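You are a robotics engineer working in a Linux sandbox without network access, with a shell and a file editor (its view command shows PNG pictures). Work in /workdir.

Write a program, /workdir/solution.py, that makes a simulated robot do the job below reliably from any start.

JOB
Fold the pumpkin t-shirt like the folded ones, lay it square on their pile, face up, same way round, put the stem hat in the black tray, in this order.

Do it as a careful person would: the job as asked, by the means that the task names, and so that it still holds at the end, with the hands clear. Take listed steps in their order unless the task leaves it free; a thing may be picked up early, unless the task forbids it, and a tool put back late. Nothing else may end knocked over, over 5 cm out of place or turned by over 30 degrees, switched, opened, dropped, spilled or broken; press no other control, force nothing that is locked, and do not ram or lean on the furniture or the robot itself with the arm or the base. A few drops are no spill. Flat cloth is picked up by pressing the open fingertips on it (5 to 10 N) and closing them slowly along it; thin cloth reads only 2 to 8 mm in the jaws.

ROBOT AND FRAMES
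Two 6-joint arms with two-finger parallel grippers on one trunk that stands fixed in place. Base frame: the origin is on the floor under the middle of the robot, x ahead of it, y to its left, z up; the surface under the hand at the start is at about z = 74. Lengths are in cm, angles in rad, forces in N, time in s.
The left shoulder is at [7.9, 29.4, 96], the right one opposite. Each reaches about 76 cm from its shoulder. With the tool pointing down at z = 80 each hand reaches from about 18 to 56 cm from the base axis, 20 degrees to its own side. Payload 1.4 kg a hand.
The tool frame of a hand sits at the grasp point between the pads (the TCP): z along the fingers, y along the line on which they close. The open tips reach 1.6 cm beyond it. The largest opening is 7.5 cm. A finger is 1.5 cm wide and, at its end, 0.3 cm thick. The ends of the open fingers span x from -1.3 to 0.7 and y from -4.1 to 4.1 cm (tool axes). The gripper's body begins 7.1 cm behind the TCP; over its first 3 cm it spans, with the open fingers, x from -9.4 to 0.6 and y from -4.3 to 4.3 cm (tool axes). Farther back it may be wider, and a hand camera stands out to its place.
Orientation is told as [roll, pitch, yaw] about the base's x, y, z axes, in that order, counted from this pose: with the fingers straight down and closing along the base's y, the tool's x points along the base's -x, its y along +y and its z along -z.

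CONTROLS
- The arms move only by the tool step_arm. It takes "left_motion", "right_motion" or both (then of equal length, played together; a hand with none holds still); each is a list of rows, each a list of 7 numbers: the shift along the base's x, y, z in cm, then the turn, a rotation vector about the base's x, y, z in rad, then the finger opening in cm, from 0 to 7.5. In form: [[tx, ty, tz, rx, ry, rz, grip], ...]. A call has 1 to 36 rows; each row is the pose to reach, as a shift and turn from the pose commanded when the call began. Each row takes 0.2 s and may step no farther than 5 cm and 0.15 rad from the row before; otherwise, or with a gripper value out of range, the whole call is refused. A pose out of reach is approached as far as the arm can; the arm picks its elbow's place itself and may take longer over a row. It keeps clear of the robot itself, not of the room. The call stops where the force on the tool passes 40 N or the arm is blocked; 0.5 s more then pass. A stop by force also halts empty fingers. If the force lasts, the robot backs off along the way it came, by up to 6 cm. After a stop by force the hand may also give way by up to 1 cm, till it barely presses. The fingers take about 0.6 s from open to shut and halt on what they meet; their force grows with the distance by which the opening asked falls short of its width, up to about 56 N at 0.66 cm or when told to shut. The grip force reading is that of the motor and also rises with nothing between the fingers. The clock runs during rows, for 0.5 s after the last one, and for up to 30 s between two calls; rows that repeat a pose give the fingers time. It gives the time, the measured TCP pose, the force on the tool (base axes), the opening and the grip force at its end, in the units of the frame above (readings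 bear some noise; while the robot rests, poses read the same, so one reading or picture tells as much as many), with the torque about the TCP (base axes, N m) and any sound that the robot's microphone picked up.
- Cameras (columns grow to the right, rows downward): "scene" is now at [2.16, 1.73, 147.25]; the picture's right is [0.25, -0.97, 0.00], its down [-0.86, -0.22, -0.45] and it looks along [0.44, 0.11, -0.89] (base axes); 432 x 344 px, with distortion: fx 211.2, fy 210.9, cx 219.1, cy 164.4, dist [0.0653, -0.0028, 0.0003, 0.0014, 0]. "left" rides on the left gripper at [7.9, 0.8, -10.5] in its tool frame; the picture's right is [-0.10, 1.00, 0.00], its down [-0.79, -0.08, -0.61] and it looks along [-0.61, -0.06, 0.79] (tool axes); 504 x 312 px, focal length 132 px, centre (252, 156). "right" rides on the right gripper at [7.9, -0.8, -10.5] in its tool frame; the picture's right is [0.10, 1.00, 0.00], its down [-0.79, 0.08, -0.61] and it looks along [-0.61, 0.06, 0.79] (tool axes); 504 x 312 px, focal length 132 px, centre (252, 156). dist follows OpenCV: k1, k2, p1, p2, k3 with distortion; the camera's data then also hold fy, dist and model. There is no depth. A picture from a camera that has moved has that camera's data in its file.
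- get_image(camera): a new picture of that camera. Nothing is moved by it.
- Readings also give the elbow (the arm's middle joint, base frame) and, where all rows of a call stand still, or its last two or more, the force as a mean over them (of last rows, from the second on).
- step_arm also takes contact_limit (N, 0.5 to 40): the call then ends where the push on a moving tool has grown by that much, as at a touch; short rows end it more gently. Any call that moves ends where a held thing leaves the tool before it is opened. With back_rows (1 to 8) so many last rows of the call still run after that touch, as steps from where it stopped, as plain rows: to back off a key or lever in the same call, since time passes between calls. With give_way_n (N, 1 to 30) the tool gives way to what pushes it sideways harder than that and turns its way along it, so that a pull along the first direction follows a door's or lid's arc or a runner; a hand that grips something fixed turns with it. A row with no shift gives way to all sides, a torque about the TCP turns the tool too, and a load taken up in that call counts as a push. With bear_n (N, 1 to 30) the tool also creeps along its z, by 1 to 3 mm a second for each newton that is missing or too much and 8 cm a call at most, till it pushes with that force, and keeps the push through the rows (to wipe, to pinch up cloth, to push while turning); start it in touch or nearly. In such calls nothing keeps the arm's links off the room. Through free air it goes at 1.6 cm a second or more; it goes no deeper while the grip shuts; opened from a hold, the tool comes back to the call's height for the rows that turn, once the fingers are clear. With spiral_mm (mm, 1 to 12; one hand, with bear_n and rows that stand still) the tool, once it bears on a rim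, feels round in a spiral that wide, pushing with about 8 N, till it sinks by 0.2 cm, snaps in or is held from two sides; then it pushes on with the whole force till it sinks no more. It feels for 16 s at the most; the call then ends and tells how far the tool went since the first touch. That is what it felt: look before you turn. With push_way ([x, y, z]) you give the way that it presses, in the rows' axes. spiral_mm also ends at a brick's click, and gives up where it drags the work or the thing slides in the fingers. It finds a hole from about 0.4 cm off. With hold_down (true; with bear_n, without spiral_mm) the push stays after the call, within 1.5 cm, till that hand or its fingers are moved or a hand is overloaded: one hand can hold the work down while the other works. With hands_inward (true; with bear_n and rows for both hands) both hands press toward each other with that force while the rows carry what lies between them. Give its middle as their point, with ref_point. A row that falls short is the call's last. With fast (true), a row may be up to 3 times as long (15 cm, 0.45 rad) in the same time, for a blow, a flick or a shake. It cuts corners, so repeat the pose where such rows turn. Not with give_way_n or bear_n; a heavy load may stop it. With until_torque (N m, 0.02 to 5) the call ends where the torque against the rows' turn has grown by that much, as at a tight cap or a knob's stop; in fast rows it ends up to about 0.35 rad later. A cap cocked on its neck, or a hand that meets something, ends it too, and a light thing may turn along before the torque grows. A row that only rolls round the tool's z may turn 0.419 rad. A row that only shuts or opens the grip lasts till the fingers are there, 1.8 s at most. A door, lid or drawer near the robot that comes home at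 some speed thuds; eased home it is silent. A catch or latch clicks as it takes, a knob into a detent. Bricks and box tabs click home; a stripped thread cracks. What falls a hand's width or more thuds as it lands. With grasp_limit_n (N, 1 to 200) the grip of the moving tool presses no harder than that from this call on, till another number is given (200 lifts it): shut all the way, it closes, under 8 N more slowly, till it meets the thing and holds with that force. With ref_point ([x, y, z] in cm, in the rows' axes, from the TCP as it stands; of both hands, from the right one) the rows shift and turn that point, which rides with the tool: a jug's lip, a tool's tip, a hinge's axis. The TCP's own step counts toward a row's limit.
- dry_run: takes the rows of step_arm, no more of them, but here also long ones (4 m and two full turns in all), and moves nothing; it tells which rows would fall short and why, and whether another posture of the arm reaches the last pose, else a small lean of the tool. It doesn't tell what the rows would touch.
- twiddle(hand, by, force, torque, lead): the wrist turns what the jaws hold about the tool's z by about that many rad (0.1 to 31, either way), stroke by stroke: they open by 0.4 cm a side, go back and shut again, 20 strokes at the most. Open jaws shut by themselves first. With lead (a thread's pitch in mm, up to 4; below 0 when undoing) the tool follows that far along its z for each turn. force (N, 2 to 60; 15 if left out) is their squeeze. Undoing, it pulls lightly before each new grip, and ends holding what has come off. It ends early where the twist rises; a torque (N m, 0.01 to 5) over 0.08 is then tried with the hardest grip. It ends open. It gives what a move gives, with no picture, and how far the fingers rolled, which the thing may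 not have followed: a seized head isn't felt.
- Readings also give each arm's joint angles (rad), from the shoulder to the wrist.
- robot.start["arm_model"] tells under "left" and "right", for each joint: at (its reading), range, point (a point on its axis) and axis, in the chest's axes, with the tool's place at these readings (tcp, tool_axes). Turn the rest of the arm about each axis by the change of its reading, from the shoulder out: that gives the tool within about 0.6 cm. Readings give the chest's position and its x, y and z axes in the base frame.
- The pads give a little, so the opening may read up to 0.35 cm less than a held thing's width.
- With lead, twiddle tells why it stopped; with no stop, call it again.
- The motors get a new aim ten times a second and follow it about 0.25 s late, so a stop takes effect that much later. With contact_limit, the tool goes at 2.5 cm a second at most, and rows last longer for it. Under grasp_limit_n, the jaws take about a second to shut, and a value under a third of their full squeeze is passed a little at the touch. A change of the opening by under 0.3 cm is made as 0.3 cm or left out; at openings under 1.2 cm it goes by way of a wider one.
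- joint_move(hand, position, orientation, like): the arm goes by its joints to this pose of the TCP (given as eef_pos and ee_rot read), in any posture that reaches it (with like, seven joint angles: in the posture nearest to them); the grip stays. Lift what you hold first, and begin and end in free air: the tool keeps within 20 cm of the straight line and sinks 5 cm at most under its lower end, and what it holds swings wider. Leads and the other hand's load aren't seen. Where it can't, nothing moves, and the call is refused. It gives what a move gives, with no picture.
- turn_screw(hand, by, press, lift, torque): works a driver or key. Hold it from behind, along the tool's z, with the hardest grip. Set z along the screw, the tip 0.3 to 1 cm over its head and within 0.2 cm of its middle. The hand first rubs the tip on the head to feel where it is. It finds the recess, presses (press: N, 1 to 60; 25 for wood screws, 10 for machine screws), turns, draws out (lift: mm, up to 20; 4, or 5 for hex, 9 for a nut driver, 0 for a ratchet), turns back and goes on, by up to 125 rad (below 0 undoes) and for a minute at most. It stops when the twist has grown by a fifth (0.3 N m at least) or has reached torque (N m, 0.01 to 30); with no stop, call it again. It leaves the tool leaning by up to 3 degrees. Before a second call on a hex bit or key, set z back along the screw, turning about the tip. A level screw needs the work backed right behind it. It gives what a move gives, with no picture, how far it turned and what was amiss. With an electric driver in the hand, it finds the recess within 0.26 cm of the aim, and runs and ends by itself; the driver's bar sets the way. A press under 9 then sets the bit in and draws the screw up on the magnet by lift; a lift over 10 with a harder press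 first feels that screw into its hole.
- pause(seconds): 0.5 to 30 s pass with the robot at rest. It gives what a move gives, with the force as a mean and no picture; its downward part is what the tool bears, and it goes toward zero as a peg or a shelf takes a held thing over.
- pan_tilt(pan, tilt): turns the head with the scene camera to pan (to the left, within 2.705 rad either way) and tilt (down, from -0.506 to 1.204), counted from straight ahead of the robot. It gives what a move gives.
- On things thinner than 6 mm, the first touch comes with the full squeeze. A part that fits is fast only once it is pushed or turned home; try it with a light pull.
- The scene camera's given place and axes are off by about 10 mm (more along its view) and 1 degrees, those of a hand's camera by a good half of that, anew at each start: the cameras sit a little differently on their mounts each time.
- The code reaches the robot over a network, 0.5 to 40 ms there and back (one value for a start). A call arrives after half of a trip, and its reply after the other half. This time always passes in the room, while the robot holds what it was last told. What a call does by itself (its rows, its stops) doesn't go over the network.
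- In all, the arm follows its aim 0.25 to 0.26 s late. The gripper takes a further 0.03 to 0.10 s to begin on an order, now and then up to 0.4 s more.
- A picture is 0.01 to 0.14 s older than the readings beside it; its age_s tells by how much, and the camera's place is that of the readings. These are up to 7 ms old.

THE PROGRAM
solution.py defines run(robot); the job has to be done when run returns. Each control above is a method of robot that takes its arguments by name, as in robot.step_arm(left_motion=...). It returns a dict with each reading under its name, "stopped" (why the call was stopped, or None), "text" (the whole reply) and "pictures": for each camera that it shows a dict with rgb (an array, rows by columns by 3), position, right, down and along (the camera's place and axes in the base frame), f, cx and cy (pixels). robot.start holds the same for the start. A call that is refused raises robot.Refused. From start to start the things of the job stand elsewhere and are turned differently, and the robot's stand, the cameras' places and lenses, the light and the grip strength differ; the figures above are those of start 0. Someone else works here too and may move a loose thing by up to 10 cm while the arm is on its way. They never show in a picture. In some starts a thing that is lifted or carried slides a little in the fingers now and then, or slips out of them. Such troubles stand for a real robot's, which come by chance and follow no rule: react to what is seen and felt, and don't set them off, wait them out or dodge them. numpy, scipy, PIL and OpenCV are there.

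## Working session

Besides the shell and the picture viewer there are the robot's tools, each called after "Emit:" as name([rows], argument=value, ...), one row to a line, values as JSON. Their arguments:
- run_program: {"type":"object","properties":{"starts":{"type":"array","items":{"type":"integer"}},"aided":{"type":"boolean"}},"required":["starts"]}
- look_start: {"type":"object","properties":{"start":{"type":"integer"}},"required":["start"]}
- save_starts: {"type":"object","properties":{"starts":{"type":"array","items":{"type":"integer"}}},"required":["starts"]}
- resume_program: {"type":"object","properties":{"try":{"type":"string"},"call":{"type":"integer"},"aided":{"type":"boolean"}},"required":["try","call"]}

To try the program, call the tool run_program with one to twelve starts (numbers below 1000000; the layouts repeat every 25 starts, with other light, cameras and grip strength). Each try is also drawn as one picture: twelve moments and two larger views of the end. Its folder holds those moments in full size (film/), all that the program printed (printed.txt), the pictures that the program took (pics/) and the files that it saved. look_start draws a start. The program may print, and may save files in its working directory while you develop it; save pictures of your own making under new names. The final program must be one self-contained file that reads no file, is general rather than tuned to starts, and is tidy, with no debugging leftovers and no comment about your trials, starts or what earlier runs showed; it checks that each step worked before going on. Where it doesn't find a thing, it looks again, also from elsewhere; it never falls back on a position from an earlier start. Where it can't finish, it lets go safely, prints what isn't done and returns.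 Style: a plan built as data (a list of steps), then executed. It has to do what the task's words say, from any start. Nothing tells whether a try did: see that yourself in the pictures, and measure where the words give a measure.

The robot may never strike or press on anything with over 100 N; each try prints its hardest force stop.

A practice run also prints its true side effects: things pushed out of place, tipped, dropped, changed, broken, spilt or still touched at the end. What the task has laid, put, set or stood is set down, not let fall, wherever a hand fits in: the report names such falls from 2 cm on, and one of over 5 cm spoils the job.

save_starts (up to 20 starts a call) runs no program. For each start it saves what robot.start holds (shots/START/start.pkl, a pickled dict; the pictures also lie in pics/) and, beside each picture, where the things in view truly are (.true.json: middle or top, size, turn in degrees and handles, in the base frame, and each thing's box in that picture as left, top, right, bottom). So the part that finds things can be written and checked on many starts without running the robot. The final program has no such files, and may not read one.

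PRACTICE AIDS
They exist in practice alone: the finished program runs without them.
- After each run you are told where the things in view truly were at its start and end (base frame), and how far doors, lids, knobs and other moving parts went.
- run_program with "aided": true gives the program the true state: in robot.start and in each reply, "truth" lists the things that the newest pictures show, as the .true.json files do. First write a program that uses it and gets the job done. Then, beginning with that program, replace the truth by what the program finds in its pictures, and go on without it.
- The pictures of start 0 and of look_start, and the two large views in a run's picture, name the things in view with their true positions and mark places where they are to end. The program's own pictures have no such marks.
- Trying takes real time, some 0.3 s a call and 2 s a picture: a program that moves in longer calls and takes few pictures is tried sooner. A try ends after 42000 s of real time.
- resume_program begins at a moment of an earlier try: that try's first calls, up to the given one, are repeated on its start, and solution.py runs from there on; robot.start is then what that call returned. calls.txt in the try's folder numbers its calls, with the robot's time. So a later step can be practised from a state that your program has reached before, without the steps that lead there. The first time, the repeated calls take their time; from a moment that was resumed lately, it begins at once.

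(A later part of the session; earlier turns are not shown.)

View /workdir/v/o.png

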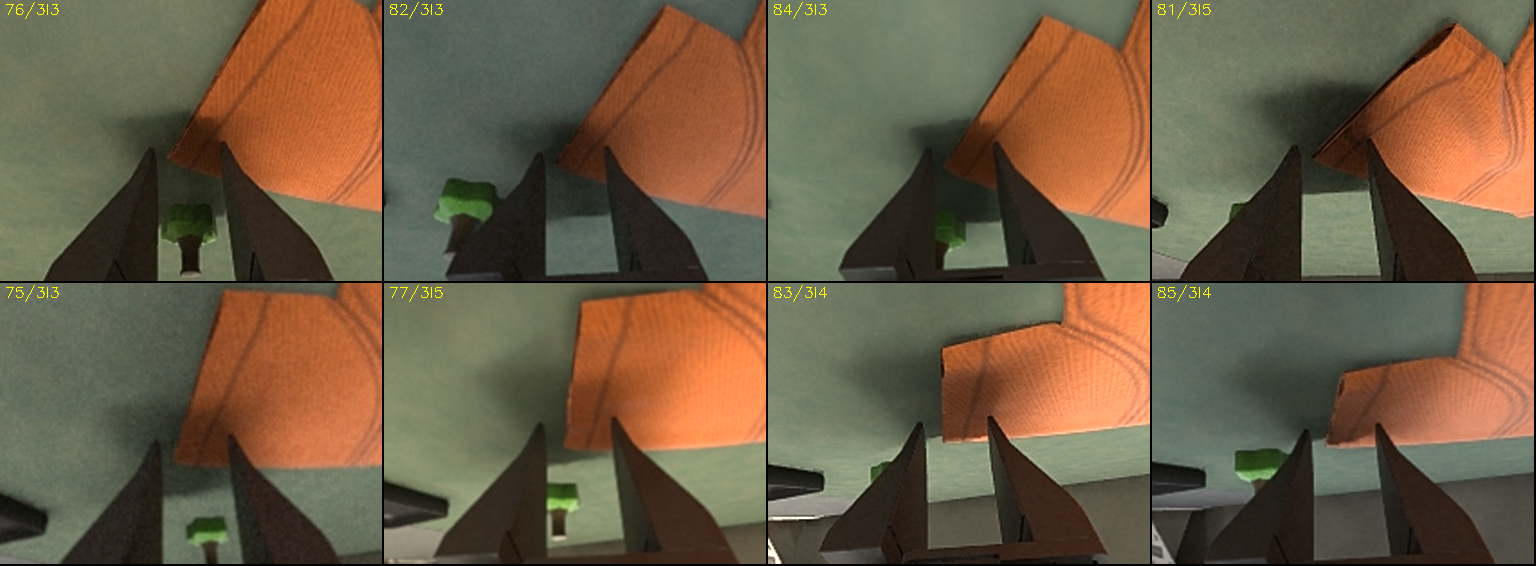

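```bash
cd /workdir; cat dev/p1.py
```

```text
"""Fold the pumpkin t-shirt, lay it on the pile of folded ones, put the stem hat in the tray.

The shirt lies face down with its hem toward the robot. Its sides are folded in by the sleeve tips
and its hem is folded up to the collar. The packet is turned round on the table, taken by its open
end and laid over onto the pile, where it comes to lie face up with the collar away from the robot.

The scene camera tells where things are; the hand cameras guide the last centimetres.
Lengths are in cm and headings in degrees, in the base frame. A hand's pose is that of its tips.
"""
from collections import namedtuple
from contextlib import suppress
from dataclasses import dataclass, field
from functools import partial

import cv2
import numpy as np
from scipy.optimize import least_squares
from scipy.spatial.transform import Rotation

UP = np.array([0, 0, 1.0])
LEVEL = np.array([1, 1, 0.0])
SIDES = {"left": 1, "right": -1}

# The robot.
SHOULDER = {"left": np.array([6, 30, 96.0]), "right": np.array([6, -30, 96.0])}
UPPER_ARM, FOREARM, WRIST_LINK = 26.4, 25.2, 7.35
POINTING_DOWN = np.diag([-1, 1, -1.0])
TIP = np.array([0, 0, 1.6])                 # from the TCP, in tool axes
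WRIST = np.array([-4.24, 0, -18.35])        # from the tips, in tool axes
CAMERA_CORNER = np.array([9.6, 0, -10.8])   # from the tips, in tool axes
SAG = 0.7                                   # how far under its aim a hand comes to rest
PLATE_EDGE, PLATE_TOP = 16.0, 85.5          # the plate on which the arms stand
PAIR_LEAN, PAIR_GAP = 29, 11.2              # what hands side by side need to clear each other
HEAD_VIEWS = [(0.15, 1.05), (0.15, 0.9), (0.45, 1.1), (-0.2, 1.05)]

# The things. The shirt's outline is given as (u from the hem, v from the middle).
TABLE = 74.0
FLOOR = TABLE + 0.7                         # where the sagging arms meet the table, as they read it
HEM_CORNER, SLEEVE_TIP, NECK_POINT, NAPE = (0, 15.05), (30.6, 23), (39.7, 5.1), (38.5, 0)
OPEN_SIDE = [HEM_CORNER, (22.7, 15), (22.3, 18.8), SLEEVE_TIP, (35, 16), NECK_POINT]
PILE_OUTLINE = [(-9.9, 8.7), (8.1, 8.7), (9.9, 5.1), (8.7, 0), (9.9, -5.1), (8.1, -8.7), (-9.9, -8.7)]
PILE_HEIGHT, LAID_HEIGHT = 4.1, 6.5
TRAY_SIZE, TRAY_HEIGHT, TRAY_FLOOR = 10.0, 1.8, 0.4
HAT_BRIM, HAT_STEM = 1.0, 4.3               # heights of the leaves and of the grip on the stem
HAT_CARRY = 3.8                             # just enough to clear the tray's rim
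HANDOVER = np.array([50, 2, TABLE])         # a free spot that both hands reach


class Trouble(Exception):
    """A step did not go as planned."""


# ---------------------------------------------------------------- geometry

def vec(*values):
    return np.array(values, float)


def unit(v):
    return v / np.linalg.norm(v)


def wrap(deg):
    return (deg + 180) % 360 - 180


def direction(deg):
    return vec(np.cos(np.radians(deg)), np.sin(np.radians(deg)), 0)


def heading(v):
    return np.degrees(np.arctan2(v[1], v[0]))


def at_height(point, z):
    return vec(point[0], point[1], z)


def distance(a, b):
    """Distance along the table."""
    return np.hypot(a[0] - b[0], a[1] - b[1])


def rotation(rotvec):
    return Rotation.from_rotvec(rotvec).as_matrix()


def blend(first, last, share):
    """The orientation that lies the given share of the way between two others."""
    return rotation(Rotation.from_matrix(last @ first.T).as_rotvec() * share) @ first


def leaned(axes, toward, deg):
    """The tool's axes after its body has leaned over toward a level direction."""
    return rotation(np.cross(UP, toward) * np.radians(deg)) @ axes


def upright(yaw):
    return rotation(UP * np.radians(yaw)) @ POINTING_DOWN


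class Frame:
    """A place and heading on the table: u runs along the heading, v to its left."""

    def __init__(self, origin, deg):
        self.origin, self.deg = at_height(origin, TABLE), wrap(deg)
        self.u, self.v = direction(deg), direction(deg + 90)

    def at(self, u, v, z=0.0):
        return self.origin + u * self.u + v * self.v + z * UP

    def local(self, points):
        offset = np.asarray(points)[..., :2] - self.origin[:2]
        return offset @ self.u[:2], offset @ self.v[:2]

    def polygon(self, corners):
        return np.array([self.at(u, v) for u, v in corners])

    def shifted(self, by):
        return Frame(self.origin + by, self.deg)


# ---------------------------------------------------------------- the arms

def posture(hand, tip, axes):
    """Reach to spare (cm), wrist pitch and wrist roll (rad) of an arm with its tool so placed."""
    wrist = tip + axes @ WRIST - SHOULDER[hand]
    out = unit(wrist * LEVEL)
    across = np.cross(UP, out)
    along = axes[:, 2]
    link = unit(along - (along @ across) * across)
    span = vec(wrist @ out - 2, wrist[2]) - WRIST_LINK * vec(link @ out, link[2])
    length = np.linalg.norm(span)
    bend = np.arccos(np.clip((length**2 + FOREARM**2 - UPPER_ARM**2) / (2 * length * FOREARM), -1, 1))
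    pitch = np.arctan2(span[1], span[0]) - bend - np.arctan2(link[2], link @ out) - 0.25
    normal = np.cross(across, link)
    roll = np.arctan2(axes[:, 0] @ np.cross(normal, along), axes[:, 0] @ normal)
    return UPPER_ARM + FOREARM - length, pitch, roll


def reaches(hand, tip, axes, spare=2.5):
    slack, pitch, roll = posture(hand, tip, axes)
    return slack > spare and pitch < 1.3 and abs(roll) < 1.9


def least_lean(hand, tip, yaw, toward=None, spare=3.0):
    """The most upright tool axes that reach a place, leaning toward the shoulder or as told."""
    if toward is None:
        toward = unit((SHOULDER[hand] - tip) * LEVEL)
    for deg in range(60):
        axes = leaned(upright(yaw), toward, deg)
        if reaches(hand, tip, axes, spare):
            return axes
    raise Trouble(f"the {hand} hand does not reach {np.round(tip)}")


def within_joints(hand, tip, axes):
    """The given axes, leaned and rolled no more than the joints' ranges make necessary."""
    back = unit((SHOULDER[hand] - tip) * LEVEL)
    for _ in range(150):
        slack, pitch, roll = posture(hand, tip, axes)
        if slack < 1.8 or pitch > 1.52:
            axes = leaned(axes, back, 0.5)
        elif abs(roll) > 2.0:
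            axes = axes @ rotation(UP * np.sign(roll) * 0.01)
< truncated lines 211-307 >
...d], within_joints(hand, tips[hand], pose.axes), pose.grip)
                for hand, pose in row.items()}

    @staticmethod
    def _divide(first, last, step, turn):
        count = 1
        for hand, a in first.items():
            b = last[hand]
            count = max(count, np.linalg.norm(b.tip - a.tip) / step,
                        np.linalg.norm(b.tip - a.tip - (b.axes - a.axes) @ TIP) / 4.9,
                        Rotation.from_matrix(b.axes @ a.axes.T).magnitude() / turn)
        return [{hand: Pose(a.tip + (last[hand].tip - a.tip) * share,
                            blend(a.axes, last[hand].axes, share),
                            a.grip + (last[hand].grip - a.grip) * share) for hand, a in first.items()}
                for share in np.linspace(0, 1, int(np.ceil(count)) + 1)[1:]]

    def rise(self, hands, z=86.0):
        low = [hand for hand in hands if self.aim[hand].tip[2] < z - 0.5]
        if low:
            self.move({hand: [Pose(at_height(self.aim[hand].tip, z))] for hand in low})

    def park(self, hands=tuple(SIDES)):
        """Take the hands out of the scene camera's view."""
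        away = [hand for hand in hands if not self.parked(hand)]
        if away:
            self.rise(away)
            self.move({hand: [ASIDE[hand], PARKED[hand]] for hand in away})
        for hand in away:
            aim = self.aim[hand]
            self.aim[hand] = aim._replace(tip=at_height(aim.tip, self.pose(hand).tip[2] + SAG))

    def parked(self, hand):
        return distance(self.aim[hand].tip, PARKED[hand].tip) < 3

    def come(self, goals):
        """Bring hands from wherever they are to poses in free air over the table."""
        self.rise(goals, 82.0)
        self.move({hand: [ASIDE[hand] if self.parked(hand) else Pose(), goal]
                   for hand, goal in goals.items()})

    def settle(self, ways, **options):
        """Move so that the hands themselves, not just their aims, get to the poses."""
        self.move({hand: [pose._replace(tip=pose.tip + self.lag(hand)) for pose in way]
                   for hand, way in ways.items()}, **options)

    def nudge(self, shifts, **options):
        """Move along ways that are given as shifts from where the hands are."""
        self.move({hand: [Pose(self.aim[hand].tip + shift) for shift in way]
                   for hand, way in shifts.items()}, **options)


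# ---------------------------------------------------------------- pictures

GRID = 0.25
MAT = np.array([120, 150, 120.0])   # the colour that the mat has once a picture is white-balanced
ORANGE = 0.065                      # the redness halfway between the mat's and the cloth's


def project(picture, points):
    """Columns and rows at which points show."""
    offset = np.asarray(points, float) - picture["position"]
    depth = offset @ picture["along"]
    x, y = (offset @ picture[axis] / np.maximum(depth, 1e-3) for axis in ("right", "down"))
    if "dist" in picture:
        k1, k2, p1, p2, k3 = picture["dist"]
        r = np.minimum(x * x + y * y, 4)
        scale = 1 + k1 * r + k2 * r**2 + k3 * r**3
        x, y = (x * scale + 2 * p1 * x * y + p2 * (r + 2 * x * x),
                y * scale + p1 * (r + 2 * y * y) + 2 * p2 * x * y)
    return (np.where(depth > 0, picture["cx"] + picture["f"] * x, -9),
            np.where(depth > 0, picture["cy"] + picture.get("fy", picture["f"]) * y, -9))


class TopView:
    """A picture redrawn as a map of the level plane at height z. What it doesn't show is black."""

    def __init__(self, picture, z, centre=(44, 4), half=(32, 52), grid=GRID):
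        self.z, self.grid, self.corner = z, grid, vec(*centre[:2]) - half
        counts = np.round(2 * np.ones(2) * half / grid).astype(int) + 1
        x, y = np.meshgrid(*(low + np.arange(n) * grid for low, n in zip(self.corner, counts)))
        self.points = np.stack([x, y, np.full_like(x, z)], -1)
        columns, rows = (np.clip(a, -9, 9999).astype("f4") for a in project(picture, self.points))
        self.rgb = cv2.remap(picture["rgb"].astype("f4"), columns, rows, cv2.INTER_LINEAR)
        self.shown = self.rgb.max(-1) > 3

    def redness(self):
        return (self.rgb[..., 0] - self.rgb[..., 1]) / (self.rgb.sum(-1) + 12)

    def orange(self):
        return self.redness() > ORANGE

    def leaf_green(self):
        red, green, blue = np.moveaxis(self.rgb / MAT, -1, 0)
        return (green > 1.35 * blue + 0.05) & (green > 1.1 * red)

    def darkness(self):
        return np.clip(1 - self.rgb.max(-1) / MAT.max(), 0, 1) * self.shown

    def patches(self, mask, least_area, trim=3):
        """The connected parts of a mask, with their holes filled and thin lines left out."""
        filled = np.zeros(mask.shape, "u1")
        cv2.drawContours(filled, self._contours(mask.astype("u1")), -1, 1, cv2.FILLED)
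        filled = cv2.morphologyEx(filled, cv2.MORPH_OPEN, np.ones((trim, trim)))
        found = []
        for contour in self._contours(filled):
            if cv2.contourArea(contour) * self.grid**2 > least_area:
                inside = cv2.drawContours(np.zeros_like(filled), [contour], -1, 1, cv2.FILLED) > 0
                outline = self.points[contour[:, 0, 1], contour[:, 0, 0]]
                core = cv2.erode(inside.astype("u1"), np.ones((7, 7))) > 0
                dark = self.rgb[..., 0] < 0.62 * np.median(self.rgb[inside][:, 0])
                found.append(Patch(self.points[inside], outline, self.points[core & dark], self.grid))
        return found

    @staticmethod
    def _contours(mask):
        return cv2.findContours(mask, cv2.RETR_EXTERNAL, cv2.CHAIN_APPROX_NONE)[0]


class Patch:
    """A region of a top view: its points, its outline and the points of the dark print on it."""

    def __init__(self, points, outline, printed, grid):
        self.points, self.outline, self.printed = points, outline, printed
        self.area, self.centre = len(points) * grid**2, points.mean(0)
        self.shows_face = len(printed) * grid**2 > 15
        self.frame = self.length = self.width = self.fill = None

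    def boxed(self, deg):
        """Fit the smallest rectangle whose length runs within 40 degrees of a heading."""
        boxes = []
        for angle in deg + np.arange(-40, 40.5, 1.0):
            low, high = np.percentile(Frame(self.centre, angle).local(self.points[::3]), [2, 98], axis=1)
            boxes.append((np.prod(high - low), angle, (low + high) / 2, (high - low) / 0.96))
        _, angle, middle, (self.length, self.width) = min(boxes, key=lambda box: box[0])
        self.frame = Frame(Frame(self.centre, angle).at(*middle), angle)
        self.fill = self.area / (self.length * self.width)
        return self


def white_balance(picture):
    """The gains that give the mat its usual colour. The mat is the least red part of the table."""
    view = TopView(picture, TABLE, (46, 10), (24, 32), 1.0)
    colours, redness = view.rgb[view.shown], view.redness()[view.shown]
    return MAT / np.median(colours[redness <= np.percentile(redness, 40)], axis=0)


def nearest(patches, point):
    return min(patches, key=lambda patch: distance(patch.centre, point), default=None)


def shirt_outline(folded=(), half_width=9.0):
    """The shirt's outline with the given sides (+1 left, -1 right) folded in."""
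    folded_side = [(0, half_width), (37.9, half_width), NECK_POINT]
    left, right = ([(u, side * v) for u, v in (folded_side if side in folded else OPEN_SIDE)]
                   for side in (1, -1))
    return np.array(left + [NAPE] + right[::-1])


def fit_outline(picture, patch, corners, guess):
    """The frame in which an outline fits a patch best, and the share of the patch's edge it meets."""
    eye = picture["position"]
    hidden = eye[0] + (PLATE_EDGE - eye[0]) * (eye[2] - TABLE) / (eye[2] - PLATE_TOP)
    points = patch.outline[patch.outline[:, 0] > hidden + 2.5][::2]
    edges = np.roll(corners, -1, 0) - corners

    def gaps(x):
        offset = np.stack(Frame(x[:2], x[2]).local(points), 1)[:, None] - corners
        share = np.clip((offset * edges).sum(-1) / (edges**2).sum(-1), 0, 1)
        return np.linalg.norm(offset - share[..., None] * edges, axis=-1).min(1)

    x = vec(*guess.origin[:2], guess.deg)
    for scale in (3.0, 1.3):
        x = least_squares(gaps, x, loss="cauchy", f_scale=scale).x
    return Frame(x[:2], x[2]), np.mean(gaps(x) < 1.5)


def cloth_patches(picture, z):
    view = TopView(picture, TABLE + z)
    return view.patches(view.orange(), 150)


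def find_spread_shirt(picture):
    for patch in cloth_patches(picture, 0.3):
        if patch.area > 900:
            guesses = (Frame(patch.centre - 20.5 * direction(deg), deg) for deg in (0, -20, 20))
            frame, share = max((fit_outline(picture, patch, shirt_outline(), guess) for guess in guesses),
                               key=lambda fit: fit[1])
            if share > 0.75:
                return frame, patch
    return None


def find_pile(picture, near):
    """The folded shirts: a filled rectangle of cloth with the dark face printed on it."""
    boxes = [patch.boxed(0) for patch in cloth_patches(picture, PILE_HEIGHT) if patch.area < 500]
    return nearest([box for box in boxes if 15 < box.width < 23 and 15 < box.length < 25
                    and box.fill > 0.88 and box.shows_face], near)


def find_tray(picture, near=(48, 0), within=(20, 44)):
    """The tray shows as a square black rim with brighter ground all round it."""
    reach = TRAY_SIZE / 2 + 2
    view = TopView(picture, TABLE + TRAY_HEIGHT - 0.3, near, np.add(within, reach))
    darkness, half = view.darkness(), int(reach / GRID)
    inner = np.s_[half:-half, half:-half]
    spots = np.stack(np.meshgrid(*[np.arange(-half - 10, half + 11) * GRID] * 2), -1)
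    found = []
    for deg in range(-45, 45, 5):
        out = np.abs(Frame(vec(0, 0), deg).local(spots)).max(0) - TRAY_SIZE / 2
        rim, ground = (-0.9 < out) & (out < 0), (0.8 < out) & (out < 1.8)
        contrast = cv2.filter2D(darkness, -1, rim / rim.sum() - ground / ground.sum())[inner]
        found.append((contrast.max(), Frame(view.points[inner].reshape(-1, 3)[contrast.argmax()], deg)))
    contrast, frame = max(found, key=lambda candidate: candidate[0])
    return frame if contrast > 0.4 else None


def find_hat(picture, near, within=None):
    """The middle of the hat's leaves, on the table."""
    area = {"centre": near, "half": within, "grid": 0.1} if within else {"grid": 0.2}
    view = TopView(picture, TABLE + HAT_BRIM, **area)
    hats = []
    for patch in view.patches(view.leaf_green(), 4):
        middle, radius = cv2.minEnclosingCircle(patch.outline[:, :2].astype("f4"))
        if 1.5 < radius < 4:
            hats.append(at_height(middle, TABLE))
    return min(hats, key=lambda hat: distance(hat, near), default=None)


def match(picture, outline, around, levels, size=4.0, search=3.5):
    """The shift that fits a prism of cloth best to a picture, judged near one point, and how well."""
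    grid = 0.1
    view = TopView(picture, np.mean(levels), around, size, grid)
    weight = (np.clip((view.redness() - ORANGE) / 0.1, -1, 1) * (view.rgb.max(-1) > 25)).astype("f4")
    margin = int(round(search / grid))
    shape = np.zeros(np.add(weight.shape, 2 * margin), "u1")
    eye = picture["position"]
    for z in np.linspace(*levels, 4):
        seen = eye[:2] + (outline[:, :2] - eye[:2]) * (eye[2] - view.z) / (eye[2] - z)
        cv2.fillPoly(shape, [np.round(((seen - view.corner) / grid + margin) * 16).astype("i4")],
                     255, cv2.LINE_8, 4)
    score = cv2.matchTemplate(shape.astype("f4") / 127.5 - 1, weight, cv2.TM_CCORR)
    score /= np.abs(weight).sum() + 1
    shift_y, shift_x = (margin - np.indices(score.shape)) * grid
    best = np.argmax(score - 0.025 * (shift_x**2 + shift_y**2) / search**2)
    return vec(shift_x.flat[best], shift_y.flat[best], 0), score.flat[best]


def mount_error(picture, pose):
    """How far a hand camera sits from its given place (tool axes), judged by its own finger tips."""
    tips = np.array([pose.tip + pose.axes @ vec(0.45, side * (pose.grip / 2 + 0.15), 0) for side in (-1, 1)])
    seen = []
    for column, row in np.stack(project(picture, tips), 1).astype(int):
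        window = picture["rgb"][row - 18:row + 20, column - 17:column + 18].max(2).astype("f4")
        window = cv2.resize(window, None, fx=4, fy=4, interpolation=cv2.INTER_CUBIC)
        dark, bright = np.percentile(window[-16:], 8), np.percentile(window[:24], 20)
        labels = cv2.connectedComponents((window < (dark + bright) / 2).astype("u1"))[1]
        if bright < 1.7 * dark or not labels[-1].any():
            return None
        rows, columns = np.nonzero(labels == np.bincount(labels[-1][labels[-1] > 0]).argmax())
        if rows.min() < 8:
            return None
        seen.append([column - 17.5 + (columns[rows < rows.min() + 6].mean() + 0.5) / 4,
                     row - 18.5 + (rows.min() + 2.5) / 4])

    def misses(error):
        moved = {**picture, "position": picture["position"] + pose.axes @ error}
        return (np.stack(project(moved, tips), 1) - seen).ravel()

    fit = least_squares(misses, np.zeros(3))
    return fit.x if np.abs(fit.fun).max() < 4 else None


class Eyes:
    def __init__(self, robot, arms):
        self.robot, self.arms = robot, arms
        self.head = None
        self.mount = {hand: np.zeros(3) for hand in SIDES}
        self.gains = {}

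    def picture(self, camera):
        picture = self.robot.get_image(camera=camera)["pictures"][camera]
        if camera not in self.gains:
            self.gains[camera] = white_balance(picture)
        return {**picture, "rgb": (picture["rgb"] * self.gains[camera]).astype("f4")}

    def find(self, name, finder):
        """Look for a thing with the hands out of the way, from other head poses too if need be."""
        self.arms.park()
        for view in HEAD_VIEWS:
            if view != self.head:
                self.robot.pan_tilt(pan=view[0], tilt=view[1])
                self.head = view
            found = finder(self.picture("scene"))
            if found is not None:
                return found
        raise Trouble(f"the {name} is not to be seen")

    def from_hand(self, hand):
        """A hand camera's picture, with its mount corrected and the fingers blacked out."""
        picture, pose = self.picture(hand), self.arms.pose(hand)
        picture["position"] = picture["position"] + pose.axes @ self.mount[hand]
        finger = np.array([(x, y, 0.15) for x in (-1.4, 0.8) for y in (-0.25, 0.6)]
                          + [(x, y, -7) for x in (-2.5, 2.5) for y in (-0.3, 4.5)])
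        for side in (-1, 1):
            corners = pose.tip + ((finger + vec(0, pose.grip / 2, 0)) * vec(1, side, 1)) @ pose.axes.T
            hull = cv2.convexHull(np.stack(project(picture, corners), 1).astype("i4"))
            cv2.fillConvexPoly(picture["rgb"], hull, (0, 0, 0))
        return picture
```

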